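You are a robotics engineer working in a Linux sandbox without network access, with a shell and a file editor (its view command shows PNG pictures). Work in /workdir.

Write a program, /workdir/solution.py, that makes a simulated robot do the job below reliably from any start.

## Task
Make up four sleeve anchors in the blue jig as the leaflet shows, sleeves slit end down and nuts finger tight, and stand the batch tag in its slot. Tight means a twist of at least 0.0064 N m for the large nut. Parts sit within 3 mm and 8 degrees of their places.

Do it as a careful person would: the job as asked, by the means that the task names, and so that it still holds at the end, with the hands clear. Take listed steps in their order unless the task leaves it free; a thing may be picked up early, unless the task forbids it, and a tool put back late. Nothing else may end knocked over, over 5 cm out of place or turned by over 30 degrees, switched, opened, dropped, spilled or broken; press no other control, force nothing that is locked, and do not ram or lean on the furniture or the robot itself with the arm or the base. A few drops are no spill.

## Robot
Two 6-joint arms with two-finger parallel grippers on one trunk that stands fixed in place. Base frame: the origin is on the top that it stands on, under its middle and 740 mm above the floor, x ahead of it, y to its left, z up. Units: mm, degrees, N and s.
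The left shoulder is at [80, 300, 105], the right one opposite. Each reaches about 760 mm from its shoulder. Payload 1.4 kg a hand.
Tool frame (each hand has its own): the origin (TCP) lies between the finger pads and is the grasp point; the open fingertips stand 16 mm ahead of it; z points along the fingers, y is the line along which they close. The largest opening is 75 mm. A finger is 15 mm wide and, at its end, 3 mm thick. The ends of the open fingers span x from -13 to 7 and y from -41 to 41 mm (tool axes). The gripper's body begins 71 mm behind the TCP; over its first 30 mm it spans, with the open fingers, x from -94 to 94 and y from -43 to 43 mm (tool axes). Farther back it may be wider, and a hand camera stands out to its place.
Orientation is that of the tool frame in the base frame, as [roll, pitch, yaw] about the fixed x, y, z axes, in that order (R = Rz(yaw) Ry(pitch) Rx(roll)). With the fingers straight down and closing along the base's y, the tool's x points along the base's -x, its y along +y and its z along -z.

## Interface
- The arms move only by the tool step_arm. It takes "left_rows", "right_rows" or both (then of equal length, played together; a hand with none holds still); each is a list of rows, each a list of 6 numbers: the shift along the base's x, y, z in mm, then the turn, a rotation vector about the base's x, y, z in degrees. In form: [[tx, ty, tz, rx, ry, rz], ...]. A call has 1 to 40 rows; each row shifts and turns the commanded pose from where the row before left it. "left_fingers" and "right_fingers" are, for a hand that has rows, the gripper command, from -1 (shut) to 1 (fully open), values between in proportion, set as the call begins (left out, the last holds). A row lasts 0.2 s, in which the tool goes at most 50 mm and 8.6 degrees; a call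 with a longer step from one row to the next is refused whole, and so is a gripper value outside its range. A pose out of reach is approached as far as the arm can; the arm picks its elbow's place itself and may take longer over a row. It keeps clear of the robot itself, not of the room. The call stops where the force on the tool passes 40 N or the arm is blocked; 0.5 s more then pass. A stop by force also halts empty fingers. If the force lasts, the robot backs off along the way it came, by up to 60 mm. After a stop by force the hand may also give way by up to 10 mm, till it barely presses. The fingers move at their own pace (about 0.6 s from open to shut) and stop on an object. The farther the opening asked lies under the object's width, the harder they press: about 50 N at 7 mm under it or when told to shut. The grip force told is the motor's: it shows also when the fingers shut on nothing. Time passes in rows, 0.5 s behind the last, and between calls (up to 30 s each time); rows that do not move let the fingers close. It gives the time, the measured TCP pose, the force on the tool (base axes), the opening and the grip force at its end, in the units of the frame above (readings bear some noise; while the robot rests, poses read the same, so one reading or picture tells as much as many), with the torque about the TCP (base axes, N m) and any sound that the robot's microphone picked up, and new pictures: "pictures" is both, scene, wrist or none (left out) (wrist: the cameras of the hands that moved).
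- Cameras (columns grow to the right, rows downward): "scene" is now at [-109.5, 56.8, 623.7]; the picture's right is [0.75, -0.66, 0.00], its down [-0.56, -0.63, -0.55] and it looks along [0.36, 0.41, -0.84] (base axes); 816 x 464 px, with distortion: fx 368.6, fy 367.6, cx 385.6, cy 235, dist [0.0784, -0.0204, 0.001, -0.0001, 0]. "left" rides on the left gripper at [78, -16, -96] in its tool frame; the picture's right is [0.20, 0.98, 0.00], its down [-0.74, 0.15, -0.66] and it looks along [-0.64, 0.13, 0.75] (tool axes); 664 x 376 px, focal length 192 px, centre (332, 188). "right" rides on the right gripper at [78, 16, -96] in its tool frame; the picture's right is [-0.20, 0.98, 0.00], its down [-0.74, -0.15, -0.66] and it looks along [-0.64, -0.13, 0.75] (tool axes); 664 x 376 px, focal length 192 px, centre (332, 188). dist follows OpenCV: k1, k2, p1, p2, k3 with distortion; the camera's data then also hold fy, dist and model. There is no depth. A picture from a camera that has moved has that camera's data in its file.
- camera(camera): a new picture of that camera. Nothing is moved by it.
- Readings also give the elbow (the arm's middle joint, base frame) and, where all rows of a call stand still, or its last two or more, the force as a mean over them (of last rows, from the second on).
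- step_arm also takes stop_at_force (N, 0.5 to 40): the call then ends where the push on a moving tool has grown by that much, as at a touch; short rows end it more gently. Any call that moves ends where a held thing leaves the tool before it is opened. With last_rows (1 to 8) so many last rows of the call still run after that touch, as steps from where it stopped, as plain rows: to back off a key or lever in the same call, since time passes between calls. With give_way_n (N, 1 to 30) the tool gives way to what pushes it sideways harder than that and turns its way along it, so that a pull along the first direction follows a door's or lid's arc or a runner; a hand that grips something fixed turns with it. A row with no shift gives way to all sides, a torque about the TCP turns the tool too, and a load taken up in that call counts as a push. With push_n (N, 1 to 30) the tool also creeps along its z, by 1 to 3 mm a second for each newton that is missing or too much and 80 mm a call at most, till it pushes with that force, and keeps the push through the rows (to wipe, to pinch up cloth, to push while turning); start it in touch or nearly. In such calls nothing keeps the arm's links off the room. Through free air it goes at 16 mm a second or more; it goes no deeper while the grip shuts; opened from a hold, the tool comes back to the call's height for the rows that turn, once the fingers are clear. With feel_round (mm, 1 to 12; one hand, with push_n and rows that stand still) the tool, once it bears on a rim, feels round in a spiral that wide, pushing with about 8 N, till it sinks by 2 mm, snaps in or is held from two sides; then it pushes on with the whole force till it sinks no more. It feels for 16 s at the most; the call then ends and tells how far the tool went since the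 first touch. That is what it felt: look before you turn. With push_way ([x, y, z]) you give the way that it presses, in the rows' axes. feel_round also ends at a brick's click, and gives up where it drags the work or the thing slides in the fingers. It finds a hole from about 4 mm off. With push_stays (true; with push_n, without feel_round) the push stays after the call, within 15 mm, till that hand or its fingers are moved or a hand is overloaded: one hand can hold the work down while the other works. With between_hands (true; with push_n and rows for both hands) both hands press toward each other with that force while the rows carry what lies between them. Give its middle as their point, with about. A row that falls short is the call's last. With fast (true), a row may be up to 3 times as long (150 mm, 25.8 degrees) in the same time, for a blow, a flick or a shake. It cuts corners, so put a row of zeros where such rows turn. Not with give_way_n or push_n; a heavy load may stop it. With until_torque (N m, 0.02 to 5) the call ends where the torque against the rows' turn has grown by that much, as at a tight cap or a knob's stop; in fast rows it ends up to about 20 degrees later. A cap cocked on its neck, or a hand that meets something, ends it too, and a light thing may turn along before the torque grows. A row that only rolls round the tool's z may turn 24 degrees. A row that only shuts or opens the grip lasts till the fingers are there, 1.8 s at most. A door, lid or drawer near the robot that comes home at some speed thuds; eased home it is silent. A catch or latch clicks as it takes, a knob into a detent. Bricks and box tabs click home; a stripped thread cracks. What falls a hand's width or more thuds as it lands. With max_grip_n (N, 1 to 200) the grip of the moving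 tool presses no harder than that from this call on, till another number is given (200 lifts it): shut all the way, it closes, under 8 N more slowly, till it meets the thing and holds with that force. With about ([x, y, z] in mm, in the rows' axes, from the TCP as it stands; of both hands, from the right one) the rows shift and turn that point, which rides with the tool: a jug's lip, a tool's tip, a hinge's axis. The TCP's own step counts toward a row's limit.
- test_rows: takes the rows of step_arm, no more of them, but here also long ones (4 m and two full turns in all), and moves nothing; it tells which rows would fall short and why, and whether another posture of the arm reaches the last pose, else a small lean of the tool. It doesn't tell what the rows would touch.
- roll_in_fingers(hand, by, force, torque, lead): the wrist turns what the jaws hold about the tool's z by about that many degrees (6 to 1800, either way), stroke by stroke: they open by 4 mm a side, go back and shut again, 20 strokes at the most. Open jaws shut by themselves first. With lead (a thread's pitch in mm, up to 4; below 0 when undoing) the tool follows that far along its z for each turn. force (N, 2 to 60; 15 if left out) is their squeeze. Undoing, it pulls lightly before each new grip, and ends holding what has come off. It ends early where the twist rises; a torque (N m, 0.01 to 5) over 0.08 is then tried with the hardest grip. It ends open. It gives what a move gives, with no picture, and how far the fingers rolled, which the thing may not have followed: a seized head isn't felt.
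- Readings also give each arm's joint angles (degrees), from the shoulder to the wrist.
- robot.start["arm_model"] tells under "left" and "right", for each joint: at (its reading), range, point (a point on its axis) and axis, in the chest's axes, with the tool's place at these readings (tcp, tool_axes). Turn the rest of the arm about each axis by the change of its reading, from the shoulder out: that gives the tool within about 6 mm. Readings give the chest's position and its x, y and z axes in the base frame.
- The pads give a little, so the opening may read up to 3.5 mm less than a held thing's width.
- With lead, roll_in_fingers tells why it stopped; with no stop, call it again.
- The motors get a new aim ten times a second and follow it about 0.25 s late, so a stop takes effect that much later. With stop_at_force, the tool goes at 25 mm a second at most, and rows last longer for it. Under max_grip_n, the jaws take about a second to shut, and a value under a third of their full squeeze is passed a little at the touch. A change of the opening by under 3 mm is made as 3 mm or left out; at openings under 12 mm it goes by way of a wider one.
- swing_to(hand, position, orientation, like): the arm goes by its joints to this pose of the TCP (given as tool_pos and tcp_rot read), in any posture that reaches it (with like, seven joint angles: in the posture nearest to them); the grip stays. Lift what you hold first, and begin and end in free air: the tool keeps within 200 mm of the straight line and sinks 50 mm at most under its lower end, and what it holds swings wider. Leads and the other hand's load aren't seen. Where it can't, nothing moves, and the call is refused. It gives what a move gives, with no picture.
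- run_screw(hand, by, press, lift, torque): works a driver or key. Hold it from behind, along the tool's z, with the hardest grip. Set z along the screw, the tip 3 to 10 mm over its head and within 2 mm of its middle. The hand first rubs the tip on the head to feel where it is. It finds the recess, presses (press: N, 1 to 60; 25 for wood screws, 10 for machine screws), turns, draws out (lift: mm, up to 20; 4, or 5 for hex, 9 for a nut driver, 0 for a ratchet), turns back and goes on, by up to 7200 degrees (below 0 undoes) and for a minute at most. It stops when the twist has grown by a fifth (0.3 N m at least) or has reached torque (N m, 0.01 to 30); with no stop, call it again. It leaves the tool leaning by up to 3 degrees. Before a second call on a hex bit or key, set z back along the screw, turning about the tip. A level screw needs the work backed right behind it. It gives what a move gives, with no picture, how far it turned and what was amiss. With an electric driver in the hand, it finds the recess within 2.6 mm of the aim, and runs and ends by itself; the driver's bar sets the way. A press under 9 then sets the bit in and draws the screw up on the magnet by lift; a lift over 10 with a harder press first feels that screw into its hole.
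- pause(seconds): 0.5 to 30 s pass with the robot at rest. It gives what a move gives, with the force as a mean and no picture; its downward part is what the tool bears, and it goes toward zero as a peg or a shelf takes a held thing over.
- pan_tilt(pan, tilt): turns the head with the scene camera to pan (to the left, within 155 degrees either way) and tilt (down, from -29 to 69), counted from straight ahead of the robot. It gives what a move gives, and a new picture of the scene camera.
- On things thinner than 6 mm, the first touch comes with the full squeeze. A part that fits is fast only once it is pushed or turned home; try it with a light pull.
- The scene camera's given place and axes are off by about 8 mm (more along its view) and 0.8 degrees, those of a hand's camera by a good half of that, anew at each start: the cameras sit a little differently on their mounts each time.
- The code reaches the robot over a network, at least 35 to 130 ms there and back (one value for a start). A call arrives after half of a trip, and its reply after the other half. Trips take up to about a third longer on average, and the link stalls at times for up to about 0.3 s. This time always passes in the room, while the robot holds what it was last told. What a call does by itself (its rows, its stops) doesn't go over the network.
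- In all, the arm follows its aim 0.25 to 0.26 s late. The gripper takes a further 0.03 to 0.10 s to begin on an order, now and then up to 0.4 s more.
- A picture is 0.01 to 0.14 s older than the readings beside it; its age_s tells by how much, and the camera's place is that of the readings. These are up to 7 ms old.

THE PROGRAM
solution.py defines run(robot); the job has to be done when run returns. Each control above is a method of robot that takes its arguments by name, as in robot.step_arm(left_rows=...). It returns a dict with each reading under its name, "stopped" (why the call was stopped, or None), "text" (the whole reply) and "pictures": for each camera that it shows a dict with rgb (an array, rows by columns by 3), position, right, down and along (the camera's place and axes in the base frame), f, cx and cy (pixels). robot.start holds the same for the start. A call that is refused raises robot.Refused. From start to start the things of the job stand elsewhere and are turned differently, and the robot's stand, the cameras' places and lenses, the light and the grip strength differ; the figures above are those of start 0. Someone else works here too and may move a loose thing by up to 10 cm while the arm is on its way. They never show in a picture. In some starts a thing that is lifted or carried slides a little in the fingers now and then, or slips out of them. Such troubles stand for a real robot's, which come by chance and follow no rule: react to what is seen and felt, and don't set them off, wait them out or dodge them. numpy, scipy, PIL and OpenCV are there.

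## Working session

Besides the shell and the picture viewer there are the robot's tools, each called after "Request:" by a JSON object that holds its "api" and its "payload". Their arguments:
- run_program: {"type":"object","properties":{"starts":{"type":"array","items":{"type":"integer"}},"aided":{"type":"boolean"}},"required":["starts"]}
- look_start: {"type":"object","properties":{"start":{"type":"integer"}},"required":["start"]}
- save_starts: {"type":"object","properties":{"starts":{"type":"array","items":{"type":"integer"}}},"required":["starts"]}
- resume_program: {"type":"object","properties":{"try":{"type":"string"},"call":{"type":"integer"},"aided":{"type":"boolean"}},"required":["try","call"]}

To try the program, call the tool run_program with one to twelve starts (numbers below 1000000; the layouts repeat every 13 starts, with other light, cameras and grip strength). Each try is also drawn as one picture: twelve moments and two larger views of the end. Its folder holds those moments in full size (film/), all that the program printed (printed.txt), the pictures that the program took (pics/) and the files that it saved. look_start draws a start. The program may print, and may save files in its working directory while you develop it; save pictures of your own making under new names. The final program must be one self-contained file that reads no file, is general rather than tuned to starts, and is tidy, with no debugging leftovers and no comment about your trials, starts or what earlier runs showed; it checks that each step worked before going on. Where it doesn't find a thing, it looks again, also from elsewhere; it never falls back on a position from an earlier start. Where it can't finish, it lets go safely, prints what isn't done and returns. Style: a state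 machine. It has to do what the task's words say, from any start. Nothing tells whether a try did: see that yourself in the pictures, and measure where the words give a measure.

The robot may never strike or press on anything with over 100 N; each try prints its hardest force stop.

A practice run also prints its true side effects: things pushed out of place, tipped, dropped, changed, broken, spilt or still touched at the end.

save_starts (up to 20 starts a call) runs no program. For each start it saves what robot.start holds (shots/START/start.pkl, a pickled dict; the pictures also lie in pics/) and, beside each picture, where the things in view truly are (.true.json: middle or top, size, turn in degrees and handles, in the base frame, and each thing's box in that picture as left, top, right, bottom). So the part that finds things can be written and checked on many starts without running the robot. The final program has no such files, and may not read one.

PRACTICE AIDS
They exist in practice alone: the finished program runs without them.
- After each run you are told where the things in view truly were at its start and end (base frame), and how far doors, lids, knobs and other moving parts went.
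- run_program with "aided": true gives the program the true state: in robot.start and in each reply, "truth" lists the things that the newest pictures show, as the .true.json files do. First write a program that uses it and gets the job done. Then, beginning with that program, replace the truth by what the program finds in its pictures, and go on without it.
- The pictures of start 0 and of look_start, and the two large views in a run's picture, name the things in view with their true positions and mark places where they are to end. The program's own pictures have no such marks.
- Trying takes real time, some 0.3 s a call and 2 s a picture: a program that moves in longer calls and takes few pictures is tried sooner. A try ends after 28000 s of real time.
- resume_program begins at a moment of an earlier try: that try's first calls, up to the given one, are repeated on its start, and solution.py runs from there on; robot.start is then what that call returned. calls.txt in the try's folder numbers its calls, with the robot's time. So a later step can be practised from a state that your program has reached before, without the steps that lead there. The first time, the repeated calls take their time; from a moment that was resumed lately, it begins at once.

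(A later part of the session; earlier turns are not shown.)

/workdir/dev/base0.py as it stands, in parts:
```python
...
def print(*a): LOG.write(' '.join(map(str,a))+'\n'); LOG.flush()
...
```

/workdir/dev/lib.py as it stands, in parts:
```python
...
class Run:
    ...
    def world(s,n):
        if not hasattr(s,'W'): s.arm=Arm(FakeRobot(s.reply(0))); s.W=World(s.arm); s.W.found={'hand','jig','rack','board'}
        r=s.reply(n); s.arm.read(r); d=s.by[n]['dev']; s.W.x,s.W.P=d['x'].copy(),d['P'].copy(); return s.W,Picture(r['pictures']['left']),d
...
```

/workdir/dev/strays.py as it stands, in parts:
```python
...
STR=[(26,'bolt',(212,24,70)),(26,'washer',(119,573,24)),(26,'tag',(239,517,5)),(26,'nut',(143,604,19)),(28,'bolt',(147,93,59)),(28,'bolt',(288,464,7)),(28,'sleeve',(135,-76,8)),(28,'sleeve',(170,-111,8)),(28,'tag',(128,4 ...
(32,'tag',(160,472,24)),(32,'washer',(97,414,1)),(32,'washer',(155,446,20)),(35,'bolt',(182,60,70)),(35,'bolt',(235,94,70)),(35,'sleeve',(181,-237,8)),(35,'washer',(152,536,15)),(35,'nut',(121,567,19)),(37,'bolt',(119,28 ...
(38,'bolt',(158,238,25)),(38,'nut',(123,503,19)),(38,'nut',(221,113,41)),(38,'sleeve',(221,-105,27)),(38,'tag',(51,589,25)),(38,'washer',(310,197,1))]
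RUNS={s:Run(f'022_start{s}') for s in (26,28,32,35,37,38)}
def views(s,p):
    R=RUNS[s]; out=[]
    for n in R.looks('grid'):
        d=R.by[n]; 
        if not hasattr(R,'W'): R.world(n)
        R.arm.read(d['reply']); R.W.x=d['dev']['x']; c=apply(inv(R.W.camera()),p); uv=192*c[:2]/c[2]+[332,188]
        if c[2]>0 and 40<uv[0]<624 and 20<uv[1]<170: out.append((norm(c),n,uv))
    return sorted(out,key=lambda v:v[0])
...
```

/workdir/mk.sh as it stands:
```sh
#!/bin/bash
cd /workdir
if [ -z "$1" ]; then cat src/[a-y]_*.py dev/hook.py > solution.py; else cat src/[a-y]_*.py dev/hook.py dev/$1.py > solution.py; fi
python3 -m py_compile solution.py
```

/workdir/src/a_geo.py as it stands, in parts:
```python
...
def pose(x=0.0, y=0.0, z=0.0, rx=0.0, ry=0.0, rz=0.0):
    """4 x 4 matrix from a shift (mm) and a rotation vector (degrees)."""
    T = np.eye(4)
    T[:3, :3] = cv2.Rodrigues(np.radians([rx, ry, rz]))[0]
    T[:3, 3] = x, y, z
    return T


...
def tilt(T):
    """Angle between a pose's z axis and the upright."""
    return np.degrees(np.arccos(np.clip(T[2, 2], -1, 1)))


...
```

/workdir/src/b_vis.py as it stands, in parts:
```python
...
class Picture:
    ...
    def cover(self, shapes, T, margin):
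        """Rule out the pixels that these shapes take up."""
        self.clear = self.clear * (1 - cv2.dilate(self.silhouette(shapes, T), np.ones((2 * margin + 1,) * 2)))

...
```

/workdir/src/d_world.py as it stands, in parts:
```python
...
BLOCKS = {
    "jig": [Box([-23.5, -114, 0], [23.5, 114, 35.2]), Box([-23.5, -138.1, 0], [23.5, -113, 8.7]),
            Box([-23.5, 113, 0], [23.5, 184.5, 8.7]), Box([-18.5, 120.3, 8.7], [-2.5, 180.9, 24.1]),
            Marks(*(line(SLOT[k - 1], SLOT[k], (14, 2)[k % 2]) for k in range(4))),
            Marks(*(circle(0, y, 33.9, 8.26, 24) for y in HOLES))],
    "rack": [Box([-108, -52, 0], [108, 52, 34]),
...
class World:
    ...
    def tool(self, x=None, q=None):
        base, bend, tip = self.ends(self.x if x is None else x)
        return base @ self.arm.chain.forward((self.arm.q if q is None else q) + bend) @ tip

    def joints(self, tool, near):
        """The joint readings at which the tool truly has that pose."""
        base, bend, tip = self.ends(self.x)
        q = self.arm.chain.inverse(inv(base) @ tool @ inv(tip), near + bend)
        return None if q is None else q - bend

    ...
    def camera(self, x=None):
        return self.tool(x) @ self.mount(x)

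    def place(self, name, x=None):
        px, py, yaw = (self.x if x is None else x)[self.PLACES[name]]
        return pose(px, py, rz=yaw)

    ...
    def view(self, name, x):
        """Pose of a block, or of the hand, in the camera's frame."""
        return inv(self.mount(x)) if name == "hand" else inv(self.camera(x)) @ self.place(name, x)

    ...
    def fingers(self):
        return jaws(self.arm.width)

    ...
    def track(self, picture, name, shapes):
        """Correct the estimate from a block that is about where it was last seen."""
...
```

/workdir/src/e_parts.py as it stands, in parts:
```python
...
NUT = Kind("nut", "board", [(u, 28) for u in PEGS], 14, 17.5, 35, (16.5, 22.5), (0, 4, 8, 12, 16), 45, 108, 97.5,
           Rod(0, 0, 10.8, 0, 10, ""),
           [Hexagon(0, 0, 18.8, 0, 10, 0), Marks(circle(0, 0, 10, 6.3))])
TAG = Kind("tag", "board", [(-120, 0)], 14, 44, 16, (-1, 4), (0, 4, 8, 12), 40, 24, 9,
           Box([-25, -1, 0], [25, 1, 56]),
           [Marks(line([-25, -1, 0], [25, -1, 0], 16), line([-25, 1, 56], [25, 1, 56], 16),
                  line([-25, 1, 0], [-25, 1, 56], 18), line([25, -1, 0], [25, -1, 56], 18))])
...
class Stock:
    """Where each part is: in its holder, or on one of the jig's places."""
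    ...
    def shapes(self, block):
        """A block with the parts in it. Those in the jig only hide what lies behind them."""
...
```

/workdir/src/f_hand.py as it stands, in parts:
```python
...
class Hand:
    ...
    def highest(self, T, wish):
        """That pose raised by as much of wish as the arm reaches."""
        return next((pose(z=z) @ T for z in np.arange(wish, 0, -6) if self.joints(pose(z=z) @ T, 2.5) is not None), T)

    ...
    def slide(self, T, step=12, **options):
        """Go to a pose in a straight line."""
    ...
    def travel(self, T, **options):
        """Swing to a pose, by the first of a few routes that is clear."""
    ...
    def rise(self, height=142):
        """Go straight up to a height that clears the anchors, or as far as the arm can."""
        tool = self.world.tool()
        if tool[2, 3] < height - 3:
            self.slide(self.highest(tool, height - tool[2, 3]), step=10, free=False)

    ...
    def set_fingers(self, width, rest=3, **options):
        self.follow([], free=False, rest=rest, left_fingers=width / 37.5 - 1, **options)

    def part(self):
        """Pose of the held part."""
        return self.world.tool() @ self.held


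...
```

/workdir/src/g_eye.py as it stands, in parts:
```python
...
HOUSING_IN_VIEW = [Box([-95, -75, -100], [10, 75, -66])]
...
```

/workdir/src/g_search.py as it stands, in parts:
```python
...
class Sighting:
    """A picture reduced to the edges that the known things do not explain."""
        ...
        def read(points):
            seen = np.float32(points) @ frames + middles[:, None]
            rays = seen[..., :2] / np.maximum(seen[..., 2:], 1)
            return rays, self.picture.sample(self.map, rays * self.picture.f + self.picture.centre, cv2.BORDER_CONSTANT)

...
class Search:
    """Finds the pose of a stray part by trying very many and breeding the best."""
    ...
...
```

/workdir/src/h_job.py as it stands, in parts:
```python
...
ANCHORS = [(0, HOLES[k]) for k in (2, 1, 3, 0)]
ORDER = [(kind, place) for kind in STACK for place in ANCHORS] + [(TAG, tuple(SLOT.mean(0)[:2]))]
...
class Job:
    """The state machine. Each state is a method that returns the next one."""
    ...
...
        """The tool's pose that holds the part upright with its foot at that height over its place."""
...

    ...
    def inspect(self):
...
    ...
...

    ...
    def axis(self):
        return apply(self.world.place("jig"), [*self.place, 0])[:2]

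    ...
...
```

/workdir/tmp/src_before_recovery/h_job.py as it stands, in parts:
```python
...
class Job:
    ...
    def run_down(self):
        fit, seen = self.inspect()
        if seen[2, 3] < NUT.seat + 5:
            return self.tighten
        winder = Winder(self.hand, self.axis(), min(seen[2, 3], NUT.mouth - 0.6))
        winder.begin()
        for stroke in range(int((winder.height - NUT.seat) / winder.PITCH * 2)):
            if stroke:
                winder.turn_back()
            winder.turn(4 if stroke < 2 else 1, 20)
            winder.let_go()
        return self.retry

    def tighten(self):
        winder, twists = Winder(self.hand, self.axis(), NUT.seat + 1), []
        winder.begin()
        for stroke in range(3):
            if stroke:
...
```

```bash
        toll = 0.02 * np.maximum(0, afloat - 12) + 0.05 * np.maximum(0, -afloat - (27 if self.kind.rod else 3))
        if self.kind in (WASHER, NUT):
            toll += 0.5 * np.sqrt(1.000001 - upright ** 2) * (1 + 2 * (upright < 0.7))
        for middle in self.ruled_out:
            toll += 9 * (norm(poses[0] - middle, axis=1) < 20)
        return total - toll

    def breed(self, poses, sightings):
        """The likeliest pose of the part's middle, and how much speaks for it."""
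        for blur, count, size in ((2.5, 3000, 2.5), (2, 1000, 2), (1.5, 300, 1.2), (1, 100, 0.7), (0.7, 30, 0.4), (0.7, 1, 0)):
            for sighting in sightings:
                sighting.blur(blur)
            scores = self.scores(poses, sightings)
            kept = poses[:, np.argsort(-scores)[:count]]
            poses = np.concatenate([kept] + [self.vary(kept, size) for _ in range(30)], 1)
        middle, axis, side = kept[:, 0]
        return frame([np.cross(side, axis), side, axis], middle), scores.max()

    def likeliest(self):
        """The place that most looks like the part in the newest pictures, if any does."""
        middle, score = self.breed(self.scatter(self.near, (30, 70, 110), 400000), self.sightings[-6:])
        note('    likeliest', middle[:3, 3], tilt(middle), score)  # dev
        return middle[:3, 3] if score > 0.4 else None

    def polish(self, guess, spread, sightings):
        """Fit the outline in several pictures at once. Returns the pose and the fits."""
        part, unsure = guess, spread_about(self.kind.length / 2, (0.8,) * 3, (0.3,) * 3)
        for _ in range(3):
            hessian = inv(spread)
            pull = hessian @ six(inv(part) @ guess)
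            fits = [seen.picture.fit(self.kind.outline, seen.back @ part, spread + unsure) for seen in sightings]
            for seen, fit in zip(sightings, fits):
                weight = fit.hessian @ inv(np.eye(6) + unsure @ fit.hessian)
                hessian, pull = hessian + weight, pull + weight @ six(inv(seen.back @ part) @ fit.pose)
            part = part @ pose(*np.linalg.solve(hessian, pull))
        return part, fits

    def examine(self, near, count):
        """The pose of the part's foot from the last few, close pictures; None if it is not the part."""
        kind, sightings = self.kind, self.sightings[-count:]
        middle, support = self.breed(self.scatter(near, (6, 15), 60000), sightings)
        middle = middle @ pose(rx=180 * (tilt(middle) > 90))
        axis, lying = middle[:3, 2], kind.rod and tilt(middle) > 75
        if lying:
            axis = unit(axis * [1, 1, 0])
        elif tilt(middle) < (3 if kind.rod else 14):
            axis = np.array([0, 0, 1.0])
        side = unit(np.cross(axis, middle[:3, 0]))
        level = frame([np.cross(side, axis), side, axis], middle[:3, 3])
        rest = self.resting(level[None, :3, 3], axis[None], side[None])[0]
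        settled = axis[2] in (0, 1) and abs(level[2, 3] - rest) < 6
        if settled:
            middle, middle[2, 3] = level, rest
        middle = middle if kind is TAG else facing(middle, [0.01, 0, -1])
        spread = spread_about(kind.length / 2, (1 if settled and lying else 2, 2, 1 if settled and not lying else 2),
                              (3 if lying or not settled else 0.3, 0.3 if settled else 3, 2))
        variants = [pose(rx=flip) @ pose(z=z) for flip in (0, 180)[:1 + (tilt(middle) > 55)] for z in (-6, -3, 0, 3, 6)] \\
            if kind.rod else [pose(rz=a) for a in range(0, 60 if kind is NUT else 1, 10)]
        part, fits = max((self.polish(middle @ variant @ pose(z=-kind.length / 2), spread, sightings) for variant in variants),
                         key=lambda option: sum(map(worth, option[1])))
        if kind is SLEEVE and tilt(middle) > 55:
            note('    slit', self.slit(part), self.slit(part @ pose(z=kind.length, rx=180)))  # dev
            part = max(part, part @ pose(z=kind.length, rx=180), key=self.slit)
        note('    examine', apply(part, [0, 0, kind.length / 2]), 'axis', part[:3, 2], 'settled', settled, 'support', support / count, [f'{f.score:.2f}/{f.count}' for f in fits])  # dev
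        if support / count > 0.2 and max(fit.score for fit in fits) > 0.42:
            return part
        self.ruled_out.append(near)
        return None

    def slit(self, sleeve):
        """How clearly a dark line runs up from the sleeve's foot to a dark spot."""
        best = 0.0
        for seen in self.sightings:
            T = seen.back @ sleeve
            a, z = np.meshgrid(np.radians(heading(inv(T)[:2, 3]) + np.arange(-70, 71, 7)), np.arange(5.0, 72))
            uv = seen.picture.project(apply(T, np.dstack([8 * np.cos(a), 8 * np.sin(a), z])))
            if seen.picture.sample(seen.picture.clear, uv, cv2.BORDER_CONSTANT).min() > 0.5:
                light = seen.picture.sample(seen.picture.light, uv)
                darker = (light[::-1] - light)[:26, 2:-2].mean(0)
                spot = (light[29:36].mean(0) - light[21:29].min(0)).max()
                best = max(best, (darker - np.median(darker)).max() + spot / 2)
        return best
''')
sub(f,'np.float32(inv(world.camera()))','inv(world.camera())')
sub(f,'''        R = self.back[:3, :3].T
        middles, axes = middles @ R + self.back[:3, 3], axes @ R''','''        R = np.float32(self.back[:3, :3].T)
        middles, axes = middles @ R + np.float32(self.back[:3, 3]), axes @ R''')
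E
cat > src/h_job.py <<'E'


# ---------------------------------------------------------------- the job

ANCHORS = [(0, HOLES[k]) for k in (2, 1, 3, 0)]
ORDER = [(kind, place) for kind in STACK for place in ANCHORS] + [(TAG, tuple(SLOT.mean(0)[:2]))]
FIRST_LOOK = {"jig": (170, 0), "rack": (260, -55), "board": (260, 65)}        # distance and bearing
JIG_VIEWS = ((-10, 150, 0, -50), (0, 150, 0, 45), (0, 190, 22, 20), (10, 150, 0, 0))
SWEEPS = (((-20, 0), (-20, 18), (-20, -18)), ((-90, -30), (60, -25), (60, 0)), ((60, 25), (-90, 30), (-90, 0)),
          ((-30, 45), (50, 55), (-60, 70)), ((-30, -45), (50, -55), (-60, -70)))   # outward and round from a place
NUDGES = [np.zeros(2)] + [radius * point[:2] for radius, count in ((1.5, 4), (3.2, 8))
                          for point in circle(0, 0, 0, 1, count)[0]]
SEEN = 0.44            # share of an outline that must be found
TIGHT = 0.0064         # N m


class GiveUp(Exception):
    """This step cannot be done."""


class Job:
    """The state machine. Each state is a method that returns the next one."""

    def __init__(self, robot):
        self.arm, self.stock = Arm(robot), Stock()
        self.world = World(self.arm)
        self.hand = Hand(self.arm, self.world, self.stock)
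        self.eye = Eye(self.hand)
        self.todo, self.failures, self.tight = list(ORDER), 0, False
        self.kind = self.place = None                  # the step in hand
        self.block = self.part = self.spot = None      # the part's pose in a block; no spot if it has gone astray
        self.grip = self.lean = self.turn = None       # the tool's pose in the part's frame, and its side at the jig
        self.nudge, self.height, self.hunt = np.zeros(2), None, None

    def run(self):
        state = self.survey
        while state:
            note(state.__name__.upper(), self.kind and self.kind.name, self.place, 't', self.arm.reply['time'])  # dev
            try:
                state = state()
            except Dropped:
                note('DROPPED', self.arm.reply['stopped'])  # dev
                state = self.lost
            except (Stopped, self.arm.robot.Refused) as why:
                note('STOPPED', why)  # dev
                self.failures += 1
                state = self.recover
            except GiveUp as why:
                note('GIVEUP', why)  # dev
                print(f"Stopping: {why}.")
                state = self.finish

    # ------------------------------------------------------------ finding things

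    def survey(self):
        hand = self.hand
        hand.travel(hand.overlook(260, 0))
        self.seek("jig")
        for (bearing, *view), fingers in zip(JIG_VIEWS, (0.3, 0.3, 0, 0)):
            middle = self.world.place("jig")[:3, 3]
            hand.travel(hand.polar(np.clip(hand.radius(middle) + 15, 170, 200), hand.bearing(middle) + bearing, *view),
                        left_fingers=fingers, look=True)
            self.eye.look("jig", 'survey')
        self.seek("board")
        self.seek("rack")
        return self.choose

    def seek(self, block):
        """Look for a block from one place after another."""
        hand, (radius, bearing) = self.hand, FIRST_LOOK[block]
        if block in self.world.found:
            bearing = hand.bearing(self.world.place(block)[:3, 3])
        for offset in (0, -30, 30, -60, 60, -90, 90):
            for distance in (radius, 190, 320) if abs(bearing + offset) < 110 else ():
                hand.travel(hand.overlook(distance, bearing + offset), look=True)
                self.eye.look(None, 'seek')
                if self.eye.find(block):
                    return
        raise GiveUp(f"the {block} was not found")

    def choose(self):
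        if not self.todo:
            return self.finish
        self.kind, self.place = self.todo[0]
        if not self.stock.kept[self.kind.name]:
            raise GiveUp(f"no {self.kind.name} is left")
        holder = self.world.place(self.kind.holder)
        self.spot = min(self.stock.kept[self.kind.name], key=lambda spot: self.hand.radius(apply(holder, [*spot, 0])))
        self.block, self.part = self.kind.holder, pose(*self.spot, self.kind.foot, rz=90)
        return self.approach

    # ------------------------------------------------------------ taking a part

    def target(self):
        """Pose of the part that is to be taken."""
        return self.world.place(self.block) @ self.part

    def approach(self):
        hand, eye, kind = self.hand, self.eye, self.kind
        middle = self.world.place(kind.holder)[:3, 3]
        radius = np.clip(hand.radius(middle) - 55, 200, 310)
        hand.travel(hand.polar(radius, hand.bearing(middle), 165, 12), left_fingers=kind.opening / 37.5 - 1, look=True)
        eye.look(None, kind.name + ' watch')
        if not eye.find(kind.holder):
            self.seek(kind.holder)
        return self.reach

    def clear_of(self, grip, part):
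        """The pose from which the open fingers come down round the part."""
        top = apply(part, self.kind.bulk.corners)[:, 2].max()
        return pose(*unit([0, 0, 1] - grip[:3, 1] * grip[2, 1]) * max(26, top + 24 - grip[2, 3])) @ grip

    def grips(self):
        """Poses of the tool round the part that touch nothing else, each with its lean; the handiest first."""
        hand, kind, part, astray = self.hand, self.kind, self.target(), self.spot is None
        middle, period = apply(part, [0, 0, kind.length / 2]), {"nut": 60, "tag": 180}.get(kind.name)
        balls, bearing = hand.obstacles(middle, 45 if kind is TAG else 14), hand.bearing(middle)
        if not period:
            part = facing(part, [*unit(middle[:2] - hand.foot), -100])
        for margin in (6, 1):
            for ahead, height, lean in kind.holds(astray):
                options = [part @ pose(rz=yaw) @ hand_pose([ahead, 0, height], 0, lean) for yaw in range(0, 360, period or 20)]
                turns = [abs(wrap(heading(grip[:2, 1]) - 90 - bearing)) for grip in options]
                for turn, grip in sorted(zip(turns, options), key=lambda option: option[0]):
                    short = max(0, 0.3 - hand.headroom(jaws(kind.opening), grip))
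                    grip = pose(z=short) @ grip
                    if turn < (105 if astray or period else 65) and short < (3 if kind is NUT else 9.5) \
                            and abs(grip[2, 1]) < 0.3 and hand.fits_in(grip, kind.opening, balls, margin):
                        yield grip, lean

    def plan_grip(self):
        """Choose a grip with which the arm can both lift the part and fit it."""
        hand, kind, part = self.hand, self.kind, self.target()
        for room in (10 + 3 * min(self.failures, 3), 3):
            for grip, self.lean in self.grips():
                lifted = pose(z=kind.lift - kind.foot) @ grip if self.spot else self.clear_of(grip, part)
                if hand.allows([lifted, grip], room) and self.plan_turn(in_jaws(inv(grip) @ part), room / 2):
                    note('    grip lean', self.lean, 'turn', wrap(heading(grip[:2, 1]) - 90 - hand.bearing(grip[:3, 3])), 'r', hand.radius(grip[:3, 3]), 'at', (inv(part) @ grip)[:3, 3])  # dev
                    self.grip = inv(part) @ grip
                    return True
        return False

    def locate(self):
        """Measure a nut, which lies loose, or a part that has gone astray. Returns whether it is there."""
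        kind = self.kind
        if kind is not NUT and self.spot:
            return True
        guesses = [self.part @ pose(rz=a) for a in range(-30, 30, 5)] if kind is NUT else [self.part]
        fit, seen = self.eye.measure(kind, self.block, guesses, shift=0.7 if self.spot else 2)
        note(f'    locate {fit.score:.2f}/{fit.count}', six(inv(self.part) @ seen), truth_at(self, kind, apply(self.target(), [0, 0, kind.length / 2])))  # dev
        if fit.score > SEEN:
            seen[2, 3] = self.part[2, 3]
            self.part = self.part @ pose(rz=six(inv(self.part) @ seen)[5] * (kind is NUT))
            self.part[:3, 3] = seen[:3, 3]
        return fit.score > (SEEN if kind is NUT else 0.25)

    def reach(self):
        hand, kind = self.hand, self.kind
        for _ in range(2 if kind is NUT else 1):
            if not self.plan_grip():
                raise GiveUp(f"the {kind.name} is out of reach")
            grip = self.target() @ self.grip
            above = self.clear_of(grip, self.target())
            hand.travel(hand.highest(above, 6) if hand.joints(above) is not None else hand.highest(grip, 60),
                        left_fingers=kind.opening / 37.5 - 1, look=True)
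            if self.eye.look(self.block, kind.name + ' above') < 0.42 and self.spot:
                return self.retry
            if not self.locate():
                return self.missing
        return self.take

    def take(self):
        hand, kind = self.hand, self.kind
        hand.slide(pose(z=4) @ self.target() @ self.grip, step=8, stop_at_force=15)
        hand.settle(self.target() @ self.grip, within=0.8, tries=2)
        self.eye.look(self.block, kind.name + ' around')
        if not self.locate():
            return self.missing
        hand.settle(self.target() @ self.grip, within=0.9, tries=3)
        flat = kind is WASHER and hand.headroom(self.world.fingers(), self.target() @ self.grip) < 0.5 and not self.spot
        if flat:
            hand.slide(pose(z=-3.5) @ self.target() @ self.grip, free=False)
        hand.set_fingers(0, rest=5, max_grip_n=200)
        if not kind.widths[0] < self.arm.width < kind.widths[1]:
            note('    BAD WIDTH', self.arm.width)  # dev
            hand.set_fingers(kind.opening)
            return self.missing
        hand.kind, hand.taken = kind, in_jaws(inv(self.grip) if flat else inv(self.world.tool()) @ self.target())
        hand.held, leaning = hand.taken, 3 < tilt(self.target()) < 87
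        hand.doubt = spread_about(inv(hand.held)[2, 3], (0.6, 0.25, 1) if self.spot else (1.2, 0.25, 1 + kind.rod),
                                  (0.4, 4 if leaning else 1.5, 2 if kind is NUT else 0.1))
        if self.spot:
            self.stock.kept[kind.name].remove(self.spot)
        return self.lift

    def lift(self):
        hand, kind, part = self.hand, self.kind, self.target()
        way = part[:3, 2] if kind.rod and tilt(part) < 45 else np.array([0, 0, 1])
        clear = pose(*way * min(32, kind.lift - kind.foot)) @ self.world.tool()
        if hand.joints(clear, 0.5) is not None:
            hand.slide(clear, step=6, free=False, rest=0)
        wish = max(kind.lift, kind.mouth) + 20 - hand.part()[2, 3]
        hand.slide(hand.highest(self.world.tool(), max(0, wish)), step=20, look=True)
        self.eye.look(None, kind.name + ' lifted')
        self.eye.gauge()
        return self.carry

    # ------------------------------------------------------------ fitting it

    def over(self, z, out=0, held=None):
        """The tool's pose that holds the part upright with its foot at that height over its place."""
        hand, jig = self.hand, self.world.place("jig")
        point = apply(jig, [*self.place + self.nudge, z])
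        point[:2] += out * unit(point[:2] - hand.foot)
        return pose(*point, rz=heading(jig[:2, 0]) + self.turn) @ inv(hand.held if held is None else held)

    def plan_turn(self, held, room):
        """Choose from which side the hand comes to the jig. Returns whether it can from any."""
        hand, kind = self.hand, self.kind
        ahead = wrap(hand.bearing(self.axis()) - heading(self.world.place("jig")[:2, 0]))
        if kind is TAG:
            turns = sorted((90, -90), key=lambda turn: abs(turn - ahead))
        elif kind is NUT:
            turns = ahead + np.array([30, 50, 70])
        else:
            sides = (42, -46, 30, 56, -60, 75, -75) if ahead < 2 else (-46, 42, -60, 56, 30, -75, 75)
            turns = ahead + np.array((0,) * int(self.lean < 14) + sides + (15, -25, 0, 90, -90))
        balls = hand.obstacles(self.axis(), 40 if kind is TAG else 15)
        for self.turn in turns:
            high, low = (self.over(z, held=held) for z in (kind.mouth + 16, kind.seat - 5))
            if hand.fits_in(pose(z=5) @ low, kind.opening, balls, 3) and hand.allows([high, low], room):
                note('    turn', self.turn - ahead, 'room', room, 'r', hand.radius(self.axis()))  # dev
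                return True
        return False

    def carry(self):
        hand, kind, self.nudge = self.hand, self.kind, np.zeros(2)
        if not any(self.plan_turn(held, room) for held in (hand.held, hand.taken) for room in (10, 5, 0)):
            raise GiveUp(f"the place of the {kind.name} is out of reach")
        near = next((T for T in (self.over(kind.mouth + 15, out) for out in (55, 25)) if hand.joints(T, 2.5) is not None),
                    self.over(kind.mouth + 15))
        hand.travel(hand.highest(near, 10 if kind.mouth > 50 else 35), look=True)
        self.eye.look("jig", kind.name + ' near')
        self.eye.gauge()
        return self.aim

    def aim(self):
        hand, kind = self.hand, self.kind
        hand.slide(self.over(kind.mouth + 16), look=True)
        self.eye.look("jig", kind.name + ' high')
        self.eye.gauge()
        hand.slide(self.over(kind.mouth + 5), step=5)
        hand.settle(self.over(kind.mouth + 5), hand.held[:3, 3], tries=3)
        self.eye.look("jig", kind.name + ' hover')
        self.eye.gauge()
        return self.insert

    def lower(self, heights):
        """Lower the part through these heights until it rests on something. Returns its foot's height."""
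        for z in heights:
            self.hand.slide(self.over(z), step=6, free=False, rest=0)
            foot = self.hand.part()[:3, 3]
            note('    down', z, 'err', foot - apply(self.over(z) @ self.hand.held, [0, 0, 0]), self.nudge)  # dev
            if foot[2] > z + 3.5:
                break
        return self.hand.part()[2, 3]

    def insert(self):
        hand, kind = self.hand, self.kind
        for self.nudge in NUDGES[:None if self.failures else 5]:
            if self.nudge.any():
                note('    HOP')  # dev
                hand.slide(self.over(max(kind.mouth, hand.part()[2, 3]) + 4), step=5, free=False, rest=0)
            hand.settle(self.over(kind.mouth + 4), hand.held[:3, 3])
            foot = self.lower(kind.mouth + np.array([2, 0, -2, -5, -8]))
            if kind is NUT:
                return self.start_thread if abs(foot - kind.mouth) < 4 else self.retry
            if foot < kind.mouth - 4:
                return self.seat
        return self.retry

    def seat(self):
        hand, kind, entered = self.hand, self.kind, self.nudge
        stages = {60, 42, 37, 33} if kind is SLEEVE else set()
        stages |= set(kind.seat + np.array([10, 3, -1, -5, -10, -15, -20]))
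        foot = self.lower(sorted((z for z in stages if z < hand.part()[2, 3] - 3), reverse=True))
        for nudge in NUDGES[1:5]:
            if foot > kind.seat + 2.5:
                self.nudge = entered + nudge
                foot = self.lower([foot - 5, kind.seat - 5])
        note('    seated', foot, kind.seat)  # dev
        self.nudge = entered
        hand.slide(self.over(foot), free=False, rest=0)
        self.let_go()
        return self.check

    def let_go(self):
        self.hand.kind = None
        self.hand.set_fingers(self.kind.opening)
        self.stock.fitted[self.kind.name].append(self.place)

    def inspect(self):
        """Look at the part just fitted, from up to three sides. Returns its pose in the jig if it is there."""
        hand, kind, jig = self.hand, self.kind, self.world.place("jig")
        hand.rise(110 if kind is TAG else 142)
        turns = [pose(rz=a) for a in range(0, 60 if kind is NUT else 1, 10)]
        views = [None] + [hand.polar(max(hand.radius(self.axis()), 150), hand.bearing(self.axis()), 146, 8, turn)
                          for turn in (-40, 40)]
        if kind is TAG:
            turns = [pose(z=28, rx=a) @ pose(z=-28, rz=-90) for a in range(-24, 25, 4)]
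            views = [hand_pose(apply(jig, [*np.add(self.place, shift), 100]), heading(jig[:2, 0]) + turn, lean)
                     for *shift, turn, lean in ((0, 0, 0, 12), (20, 20, -35, 0), (45, 25, -40, 0), (70, 0, 0, 0))]
        around = [Rod(0, 0, radius, -kind.seat, top - kind.seat, "")
                  for radius, top in {"bolt": [(23, 35)], "sleeve": [(23, 35), (6, 108)], "washer": [(6, 108)]}.get(kind.name, [])]
        guesses, found = [pose(*self.place, kind.seat + z) @ turn for z in np.arange(-2, 20, 1.5) for turn in turns], []
        for view in views:
            if view is not None:
                if not hand.allows([view], 10):
                    continue
                hand.travel(view, look=True)
            self.eye.look("jig", kind.name + ' check')
            fit, seen = self.eye.measure(kind, "jig", guesses, around)
            note(f'    inspect {fit.score:.2f}/{fit.count}', six(seen) - [*self.place, kind.seat, 0, 0, 0], truth_at(self, kind, apply(self.world.place('jig'), [*self.place, kind.seat + 20])))  # dev
            if fit.score > SEEN:
                found.append(seen)
                if self.seated(seen) or kind is NUT and not self.tight:
                    break
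        return min(found, key=lambda seen: seen[2, 3], default=None)

    def seated(self, seen):
        return seen[2, 3] < self.kind.seat + 6 and tilt(seen) < 8

    def check(self):
        kind, seen = self.kind, self.inspect()
        if seen is None:
            self.block, self.part, self.spot = "jig", pose(*self.place, kind.seat), None
            self.stock.fitted[kind.name].remove(self.place)
            return self.missing
        if kind is NUT and not (self.tight and self.seated(seen)):
            self.height, self.tight = seen[2, 3], False
            return self.tighten if self.height < NUT.seat + 5 else self.run_down
        if not self.seated(seen):
            note('    REFIT')  # dev
            self.block, self.part, self.spot = "jig", seen, None
            self.stock.fitted[kind.name].remove(self.place)
            self.count_failure()
            return self.reach
        self.todo.pop(0)
        self.failures, self.tight = 0, False
        return self.choose

    # ------------------------------------------------------------ running a nut down

    def axis(self):
        return apply(self.world.place("jig"), [*self.place, 0])[:2]

    def start_thread(self):
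        hand, tool = self.hand, self.world.tool()
        yaw, point = heading(-tool[:2, 0]), np.r_[self.axis(), tool[2, 3]]
        hand.spin((point - [0, 0, 4], point - [0, 0, 4.6]), (yaw, yaw - 120), self.lean, step=12)
        hand.slide(pose(z=point[2] - 0.6 - self.world.tool()[2, 3]) @ self.world.tool(), free=False, rest=0)
        self.let_go()
        return self.check

    def run_down(self):
        winder = Winder(self.hand, self.axis(), min(self.height, NUT.mouth - 0.6))
        winder.begin()
        for stroke in range(int((winder.height - NUT.seat) / winder.PITCH * 2)):
            if stroke:
                winder.turn_back()
            winder.turn(4 if stroke < 2 else 1, 20)
            winder.let_go()
        self.count_failure()
        return self.check

    def tighten(self):
        """Turn on with the nut pressed down, until the twist that it takes is well over what is asked."""
        winder, twists = Winder(self.hand, self.axis(), NUT.seat + 1), []
        winder.begin()
        while not self.tight and len(twists) < 7:
            if twists:
                winder.turn_back()
            winder.turn(10, 200)
            loaded = self.hand.twist(8)
            winder.ease()
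            winder.let_go()
            twists.append(loaded - self.hand.twist(8))
            self.tight = len(twists) > 2 and np.mean(twists[-3:]) > 2 * TIGHT
            note('    twist', loaded * 100, twists[-1] * 100)  # dev
        self.count_failure()
        return self.check

    # ------------------------------------------------------------ a part that has gone astray

    def lost(self):
        """The part has slipped from the fingers. Over its place, it may have fallen into it."""
        hand = self.hand
        self.block, self.part, self.spot = "jig", inv(self.world.place("jig")) @ hand.part(), None
        hand.kind = None
        if norm(self.part[:2, 3] - self.place) < 15:
            self.let_go()
            return self.check
        hand.set_fingers(self.kind.opening)
        return self.missing

    def missing(self):
        """The part is not where it was thought to be."""
        self.count_failure()
        if self.spot:
            self.stock.kept[self.kind.name].remove(self.spot)
        self.spot, self.hunt = None, Search(self.world, self.kind, self.target()[:3, 3])
        self.hand.rise()
        return self.search

    def sight(self, view):
        self.hand.travel(view, left_fingers=-0.2, look=True)
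        self.hunt.sightings.append(self.eye.sighting(self.kind))

    def close_views(self, point):
        """Low poses from which a point is seen from different sides."""
        hand, balls = self.hand, self.hand.obstacles()
        for turn in (60, 0, -60):
            yaw = hand.bearing(point) + turn
            views = (hand_pose(point + [0, 0, z], yaw, lean) @ pose(x=back)
                     for z in (65, 95, 125, 155) for lean, back in ((25, 20), (10, 0), (0, -30), (35, 50)))
            view = next((T for T in views if hand.clearance(T, balls) > 18 and hand.allows([T], 10)), None)
            if view is not None:
                yield view

    def search(self):
        """Look about where the part last was, then farther off, and take a close look at what may be it."""
        hand, hunt = self.hand, self.hunt
        radius, bearing = hand.radius(hunt.near), hand.bearing(hunt.near)
        for sweep in SWEEPS:
            for out, round_ in sweep:
                self.sight(hand.overlook(np.clip(radius + out, 170, 340), np.clip(bearing + round_, -105, 105)))
            point = hunt.likeliest()
            views = [] if point is None else list(self.close_views(point))
            for view in views:
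                self.sight(view)
            part = hunt.examine(point, len(views)) if views else None
            note('    truth', [(t['centre'], t['yaw'], t['tilt']) for t in self.arm.reply.get('truth', []) if t['name'] == NAMES[self.kind.name] and point is not None and norm(np.array(t['centre']) - point) < 45])  # dev
            if part is not None:
                self.block = min(BLOCKS, key=lambda block: norm(self.world.place(block)[:3, 3] - part[:3, 3]))
                self.part = inv(self.world.place(self.block)) @ part
                return self.reach
        raise GiveUp(f"a {self.kind.name} has gone astray and was not found")

    # ------------------------------------------------------------ other troubles, and the end

    def count_failure(self):
        self.failures += 1
        if self.failures > 10:
            raise GiveUp(f"the {self.kind.name} could not be fitted" if self.kind else "the arm is blocked")

    def retry(self):
        self.count_failure()
        return self.recover

    def recover(self):
        """Back off, and take the step up again where it can be."""
        if self.failures > 10:
            self.count_failure()
        hand = self.hand
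        if hand.kind:
            hand.rise(self.world.tool()[2, 3] + max(10, self.kind.mouth + 15 - hand.part()[2, 3]))
            return self.carry
        if self.kind is None:
            return self.survey
        hand.set_fingers(self.kind.opening)
        hand.rise()
        if self.place in self.stock.fitted[self.kind.name]:
            return self.check
        return self.choose if self.spot else self.missing

    def put_back(self):
        """Set the held part down where it was taken."""
        hand = self.hand
        grip = self.target() @ self.grip @ hand.taken @ inv(hand.held)
        hand.travel(hand.highest(grip, self.kind.lift))
        try:
            hand.slide(grip, step=5, stop_at_force=8)
        finally:
            hand.kind = None
            hand.set_fingers(self.kind.opening)

    def finish(self):
        hand = self.hand
        for kind, place in self.todo:
            print(f"Not done: the {kind.name} at {place[1]:.0f} mm along the jig.")
        for step in [self.put_back] * bool(hand.kind) + [hand.rise, lambda: hand.travel(hand.polar(290, 0, 185, 15), look=True)]:
            try:
                step()
            except (Stopped, Dropped, self.arm.robot.Refused) as why:
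                print(f"While clearing the hand away: {why!r}")
        self.eye.look("jig", 'end')  # dev


def run(robot):
    robot = Spy(robot)  # dev
    try:  # dev
        Job(robot).run()  # dev
    finally:  # dev
        dump()  # dev
    return  # dev
    Job(robot).run()
E
python3 - <<'E'
f='/workdir/src/f_hand.py'; s=open(f).read()
i=s.index("\n    def carrying(self"); j=s.index("\n\nclass Winder")
s=s[:i]+s[j:]
s=s.replace('''class Hand:''','''def in_jaws(part):
    """The pose in the tool frame that a part takes when the jaws shut on it."""
    axis = unit(part[:3, 2] * [1, 0, 1])
    return frame([np.cross([0, 1, 0], axis), [0, 1, 0], axis], part[:3, 3] * [1, 0, 1])


class Hand:''')
open(f,'w').write(s)
f='/workdir/dev/dry.py'; s=open(f).read()
s=s.replace("g=J.hand.clearance(s.T,b,s.w,False)","g=J.hand.gap(HOUSING+jaws(s.w),s.T,b[b[:,2]>36])").replace("def measure(s,kind,block,guesses,around=()):\n    part=guesses[0].copy()","def measure(s,kind,block,guesses,around=(),shift=0):\n    part=guesses[len(guesses)//2].copy()").replace("np.random.uniform(0,60)*(kind is NUT)","np.random.uniform(-25,25)*(kind is NUT)*(block=='jig' or J.part[0,0]**2<1e-9)").replace("Refused=Exception","Refused=KeyboardInterrupt")
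open(f,'w').write(s)
E
cat > dev/x6.py <<'E'

def _short(self):
    self.todo.pop(0); self.failures=0
    return self.choose
Job.run_down = Job.tighten = _short
E
./mk.sh x6 && (python3 dev/dry.py 0 1 2 3 4 5 6 & python3 dev/dry.py 7 8 9 10 11 12; wait) 2>&1 | cut -c1-250
```

```text
7 8 todo 0 t 759 calls 483 cpu 8 margin 3.0 stops 0 gaps [14.46, 14.71, 14.71, 15.03] {'bolt': 12, 'sleeve': 4, 'washer': 17, 'nut': 25, 'tag': -1} legs [65, 0, 0]
     20/0 20/0 20/0 20/0 20/0 20/0 20/0 20/0 8/0 8/0 8/0 8/0 0/-29 0/-10 0/-21 0/18 0/-14 0/-24 0/-8 0/0 0/22
8 8 todo 0 t 764 calls 483 cpu 8 margin 3.0 stops 0 gaps [14.42, 14.42, 14.45, 14.46] {'bolt': 10, 'sleeve': 4, 'washer': 12, 'nut': 10, 'tag': -1} legs [65, 0, 0]
     20/0 20/0 20/0 20/0 20/0 20/0 20/0 20/0 8/0 8/0 8/0 8/-20 0/-6 0/-20 0/6 0/-1 0/-18 0/6 0/-28 0/8 0/-40
9 8 todo 0 t 750 calls 483 cpu 8 margin 3.2 stops 0 gaps [14.42, 14.43, 14.48, 14.77] {'bolt': 12, 'sleeve': 4, 'washer': 21, 'nut': 25, 'tag': -1} legs [65, 0, 0]
     20/0 20/0 20/0 20/0 20/0 20/0 20/0 20/0 8/0 8/0 8/0 8/-0 0/-12 0/-3 0/-6 0/-25 0/-1 0/19 0/-57 0/51 0/44
10 8 todo 0 t 768 calls 483 cpu 9 margin 2.5 stops 0 gaps [14.42, 14.51, 14.78, 14.8] {'bolt': 12, 'sleeve': 5, 'washer': 20, 'nut': 21, 'tag': -1} legs [65, 0, 0]
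     20/0 20/0 20/0 20/0 20/0 20/0 20/0 20/0 8/0 8/0 8/0 8/0 0/-21 0/16 0/-15 0/-28 0/50 0/-17 8/-6 8/-2 0/33
11 8 todo 0 t 764 calls 483 cpu 9 margin 3.3 stops 0 gaps [14.42, 14.43, 14.47, 14.51] {'bolt': 12, 'sleeve': 4, 'washer': 14, 'nut': 19, 'tag': -1} legs [65, 0, 0]
     20/0 20/0 20/0 20/0 20/0 20/0 20/0 20/0 8/0 8/0 8/0 8/0 0/-1 0/-18 0/7 0/-10 0/-9 0/2 0/15 0/25 0/-18
12 8 todo 0 t 754 calls 483 cpu 8 margin 2.9 stops 0 gaps [14.42, 14.47, 14.67, 14.97] {'bolt': 12, 'sleeve': 5, 'washer': 15, 'nut': 25, 'tag': -1} legs [65, 0, 0]
     20/0 20/0 20/0 20/0 20/0 20/0 20/0 20/0 8/0 8/-20 8/0 8/0 0/-15 0/-9 0/-7 0/12 0/-1 0/1 0/4 0/-7 0/38
0 8 todo 0 t 763 calls 483 cpu 8 margin 2.7 stops 0 gaps [14.43, 14.43, 14.46, 14.68] {'bolt': 12, 'sleeve': 5, 'washer': 16, 'nut': 19, 'tag': -1} legs [65, 0, 0]
     20/0 20/0 20/0 20/0 20/0 20/0 20/0 20/0 8/-0 8/0 8/0 8/0 0/13 0/23 0/22 0/25 0/-30 0/-26 0/-23 0/27 0/4
1 8 todo 0 t 766 calls 483 cpu 8 margin 3.0 stops 0 gaps [14.43, 14.44, 14.45, 14.62] {'bolt': 12, 'sleeve': 4, 'washer': 17, 'nut': 19, 'tag': -1} legs [65, 0, 0]
     20/0 20/0 20/0 20/0 20/0 20/0 20/0 20/0 8/0 8/0 8/0 8/0 0/25 0/16 0/-27 0/-22 0/-20 0/22 0/-15 0/24 0/17
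2 8 todo 0 t 787 calls 483 cpu 8 margin 3.0 stops 0 gaps [14.42, 14.42, 14.44, 14.46] {'bolt': 12, 'sleeve': 5, 'washer': 15, 'nut': 19, 'tag': -1} legs [65, 0, 0]
     20/0 20/0 20/0 20/0 20/0 20/0 20/0 20/0 8/0 8/0 8/0 8/0 0/20 0/17 0/27 0/4 0/-26 0/-25 0/-81 0/80 0/12
3 8 todo 0 t 746 calls 483 cpu 8 margin 2.8 stops 0 gaps [14.46, 14.5, 14.66, 14.98] {'bolt': 12, 'sleeve': 4, 'washer': 18, 'nut': 19, 'tag': -1} legs [65, 0, 0]
     20/0 20/0 20/0 20/0 20/-0 20/0 20/0 20/0 8/0 8/0 8/0 8/0 0/9 0/4 0/18 0/3 0/27 0/11 0/-26 0/-5 0/-1
4 8 todo 0 t 774 calls 484 cpu 9 margin 3.1 stops 0 gaps [7.0, 14.62, 14.74, 14.89] {'bolt': 9, 'sleeve': 5, 'washer': 16, 'nut': 19, 'tag': -1} legs [64, 1, 0]
     20/0 20/0 20/0 24/0 20/0 20/-0 20/0 24/0 8/0 8/0 8/0 8/0 0/15 0/22 0/28 0/28 0/-22 0/21 0/-15 0/29 0/1
5 8 todo 0 t 759 calls 483 cpu 8 margin 3.5 stops 0 gaps [14.51, 14.72, 14.76, 15.01] {'bolt': 12, 'sleeve': 4, 'washer': 16, 'nut': 19, 'tag': -1} legs [65, 0, 0]
     20/0 20/0 20/0 20/0 20/0 20/0 20/0 20/0 8/0 8/-0 8/0 8/0 0/15 0/9 0/26 0/13 0/-25 0/13 0/-18 0/-27 0/3
6 9 todo 0 t 764 calls 483 cpu 8 margin 3.5 stops 0 gaps [14.54, 14.71, 14.81, 14.97] {'bolt': 10, 'sleeve': 5, 'washer': 16, 'nut': 19, 'tag': -1} legs [65, 0, 0]
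     20/0 20/0 20/0 20/0 20/0 20/0 20/0 20/0 8/0 8/0 8/-0 8/0 0/3 0/3 0/17 0/-27 0/30 0/22 0/-20 0/-9 0/-14
```

```bash
cd /workdir && python3 - <<'E'
f='src/h_job.py'; s=open(f).read()
def sub(a,b):
    global s
    assert s.count(a)==1,a; s=s.replace(a,b)
sub('''        kind, seen = self.kind, self.inspect()
        if seen is None:
            self.block, self.part, self.spot = "jig", pose(*self.place, kind.seat), None
            self.stock.fitted[kind.name].remove(self.place)
            return self.missing
        if kind is NUT and not (self.tight and self.seated(seen)):
            self.height, self.tight = seen[2, 3], False
            return self.tighten if self.height < NUT.seat + 5 else self.run_down
        if not self.seated(seen):
            note('    REFIT')  # dev
            self.block, self.part, self.spot = "jig", seen, None
            self.stock.fitted''','''        seen = self.inspect()
        self.block, self.part, self.spot = "jig", pose(*self.place, self.kind.seat) if seen is None else seen, None
        if seen is None:
            self.stock.fitted[self.kind.name].remove(self.place)
            return self.missing
        return self.judge

    def judge(self):
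        """The part is at its place: is it all the way down, and tight?"""
        kind = self.kind
        if kind is NUT and not (self.tight and self.seated(self.part)):
            self.tight = False
            return self.tighten if self.part[2, 3] < NUT.seat + 5 else self.run_down
        if not self.seated(self.part):
            note('    REFIT')  # dev
            self.stock.fitted''')
sub('min(self.height, NUT.mouth - 0.6)','min(self.part[2, 3], NUT.mouth - 0.6)')
sub('self.nudge, self.height, self.hunt = np.zeros(2), None, None','self.nudge, self.hunt = np.zeros(2), None')
sub('''            if part is not None:
                self.block = min(BLOCKS, key=lambda block: norm(self.world.place(block)[:3, 3] - part[:3, 3]))
                self.part = inv(self.world.place(self.block)) @ part
                return self.reach
''','''            if part is not None:
                return self.found(part)
''')
sub('''    # ------------------------------------------------------------ other troubles''','''    def found(self, part):
        self.block = min(BLOCKS, key=lambda block: norm(self.world.place(block)[:3, 3] - part[:3, 3]))
        if norm(part[:2, 3] - self.axis()) < 4 and tilt(part) < 8 and part[2, 3] > self.kind.seat - 6:
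            self.block = "jig"
            self.stock.fitted[self.kind.name].append(self.place)
        self.part = inv(self.world.place(self.block)) @ part
        return self.judge if self.place in self.stock.fitted[self.kind.name] else self.reach

    # ------------------------------------------------------------ other troubles''')
open(f,'w').write(s)
E
cat > dev/t27.py <<'E'
import sys; sel=sys.argv[1:]; __name__='x'
exec(open('/workdir/dev/strays.py').read())
def note(*a): print('    ',*[f'{v:.2f}' if isinstance(v,(float,np.floating)) else v for v in a])
ims=[];lab=[]; rng=np.random.default_rng(1)
for s,k,p in STR:
    if sel and k not in sel: continue
    R=RUNS[s]; kind=K[k]; v=views(s,p)[:3]; S=None; t0=time.time(); pics=[]
    for _,n,uv in v:
        W,pic,d=R.world(n); stock=Stock(); stock.kept=d['kept']; pic.cover(W.fingers()+HOUSING_IN_VIEW,W.view('hand',W.x),3)
        for b in BLOCKS: W.track(pic,b,stock.shapes(b))
        S=S or Search(W,kind,np.array(p)); S.sightings.append(Sighting(pic,W,stock,kind)); pics.append((pic,inv(W.camera())))
    print(s,k,p,end=''); X=S.examine(np.array(p)+rng.normal(0,3,3),len(v))
E
(python3 dev/t27.py bolt sleeve > tmp/o1 & python3 dev/t27.py nut washer tag > tmp/o2; wait; cat tmp/o1 tmp/o2) 2>&1 | cut -c1-190 | sed 's/  */ /g'
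cat > dev/x10.py <<'E'

_short=lambda self:(self.todo.pop(0),setattr(self,'failures',0),self.choose)[-1]
Job.run_down = Job.tighten = _short
ORDER[:]=[(k,p) for k,p in ORDER if k is TAG or p in ANCHORS[:2]]
_lift,_finish=Job.lift,Job.finish; DONE=set(); GAVE=set()
def lift(J):
    hand,kind=J.hand,J.kind; key=(kind.name,J.place)
    if key in DONE: return _lift(J)
    DONE.add(key); rng=np.random.default_rng(int(abs(J.arm.robot.start['left_tool_pos'][0]*1000+J.arm.robot.start['left_tool_pos'][1]*10))+len(DONE))
    start=J.world.tool(); mode=rng.choice(['lift','lift','way','way','jig'])
    hand.slide(pose(z=min(32, kind.lift - kind.foot)) @ start, step=6, free=False, rest=0)
    hand.slide(hand.highest(start,(rng.uniform(60,130) if mode=='lift' else 128)-kind.foot),step=20)
    if mode!='lift':
        b=hand.highest(J.over(kind.mouth+15,out=55*(mode=='way')),10)
        q=hand.joints(b,0.5); s=rng.uniform(.2,.9) if mode=='way' else 1
        hand.travel(J.world.tool(q=J.arm.q+(q-J.arm.q)*s))
    note('DROP',kind.name,mode,hand.part()[:3,3]); hand.set_fingers(kind.opening+8,rest=5); hand.set_fingers(0,rest=5)
    raise Dropped
def finish(J):
    if J.todo and (J.kind.name,J.place) not in GAVE:
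        GAVE.add((J.kind.name,J.place))
        if J.hand.kind: J.put_back()
        J.hand.rise(); J.failures=0
        return J.choose
    return _finish(J)
Job.lift,Job.finish=lift,finish
E
./mk.sh x10
```

```text
26 bolt (212, 24, 70) examine [196.6 16.09 66.7 ] axis [ 0.2 -0.29 0.93] settled False support 0.32 ['0.50/110', '0.47/97', '0.32/110']
28 bolt (147, 93, 59) examine [155.08 52.98 61.38] axis [0. 0.76 0.65] settled False support 0.18 ['0.08/108', '0.47/106', '0.31/110']
28 bolt (288, 464, 7) examine [279.98 469.05 7.08] axis [-0.94 -0.33 -0. ] settled True support 0.72 ['0.68/110', '0.74/81', '0.75/110']
28 sleeve (135, -76, 8) slit 0.82 0.23
 examine [131.18 -74.66 7.83] axis [-0.11 0.99 0. ] settled True support 0.74 ['0.62/103', '0.64/103', '0.61/103']
28 sleeve (170, -111, 8) slit 0.41 0.31
 examine [ 166.84 -109.99 7.34] axis [0.04 1. 0. ] settled True support 0.66 ['0.67/103', '0.63/104', '0.65/104']
35 bolt (182, 60, 70) examine [228.88 89.01 69.72] axis [ 0.37 -0.44 0.82] settled False support 0.41 ['0.42/112', '0.48/110', '0.49/112']
35 bolt (235, 94, 70) examine [230.82 87.06 67.6 ] axis [ 0.26 -0.33 0.91] settled False support 0.50 ['0.45/111', '0.51/112', '0.39/111']
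35 sleeve (181, -237, 8) examine [ 150.78 -209.16 27.46] axis [0.24 0.76 0.6 ] settled False support 0.22 ['0.45/103', '0.36/103', '0.33/54']
37 bolt (119, 28, 40) examine [114.6 27.42 30.91] axis [-0.54 -0.84 0.06] settled False support 0.24 ['0.18/115', '0.28/114', '0.34/114']
38 bolt (158, 238, 25) examine [165.62 239.32 25.36] axis [ 0.78 -0.19 0.59] settled False support 0.65 ['0.39/94', '0.44/100']
38 sleeve (221, -105, 27) examine [238.03 -86.66 13.73] axis [-0.2 0.77 0.61] settled False support 0.10 ['0.22/103', '0.21/103', '0.39/103']
26 washer (119, 573, 24) examine [132.02 605.37 15.29] axis [0. 0. 1.] settled True support 0.49 ['0.42/51', '0.37/51', '0.41/51']
26 tag (239, 517, 5) examine [228.69 514.4 4.91] axis [-1. 0.03 -0. ] settled False support 0.26 ['0.73/68', '0.55/62', '0.75/68']
26 nut (143, 604, 19) examine [132.79 603.48 18.59] axis [-0. -0. 1.] settled True support 0.52 ['0.56/76', '0.62/77', '0.62/75']
28 tag (128, 493, 28) examine [118.97 496.37 28.1 ] axis [ 0. -0. 1.] settled True support 0.41 ['0.65/68', '0.82/68', '0.71/68']
28 washer (216, 339, 35) examine [208.17 341.94 36.47] axis [0. 0. 1.] settled True support 0.47 ['0.78/51', '0.74/51', '0.74/51']
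32 tag (160, 472, 24) examine [163.94 477.91 20.71] axis [-0.98 0.12 0.18] settled False support 0.42 ['0.74/68', '0.80/68', '0.73/68']
32 washer (97, 414, 1) examine [100.62 417.12 1.17] axis [ 0. -0. 1.] settled True support 0.57 ['0.86/53', '0.83/52', '0.62/51']
32 washer (155, 446, 20) examine [158.44 449.9 17.29] axis [0.21 0.35 0.91] settled False support 0.03 ['0.45/51', '0.42/50', '0.60/51']
35 washer (152, 536, 15) examine [153.04 531.43 15.1 ] axis [-0. -0. 1.] settled True support 0.57 ['0.79/51', '0.78/51', '0.75/51']
35 nut (121, 567, 19) examine [122.53 561.73 18.99] axis [-0. -0. 1.] settled True support 0.64 ['0.53/78', '0.50/76', '0.50/77']
37 nut (164, 375, 5) examine [161.33 377.84 5.18] axis [0. 0. 1.] settled True support 0.77 ['0.60/81', '0.59/82', '0.55/80']
37 tag (201, 519, 28) examine [200.15 520.87 27.68] axis [-0. 0. 1.] settled True support 0.16 ['0.42/68', '0.58/41', '0.37/68']
38 nut (123, 503, 19) examine [129.04 504.17 19.04] axis [-0. 0. 1.] settled True support 0.48 ['0.62/76', '0.59/77', '0.66/77']
38 nut (221, 113, 41) examine [230.25 113. 40.38] axis [ 0. -0. 1.] settled True support 0.25 ['0.58/78', '0.49/76', '0.60/77']
38 tag (51, 589, 25) examine [ 55.17 591.7 28. ] axis [0. 0. 1.] settled True support 0.51 ['0.61/68', '0.71/68', '0.75/68']
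38 washer (310, 197, 1) examine [317.77 199. 1.32] axis [-0. -0. 1.] settled True support 0.49 ['0.76/51', '0.81/50', '0.62/27']
```

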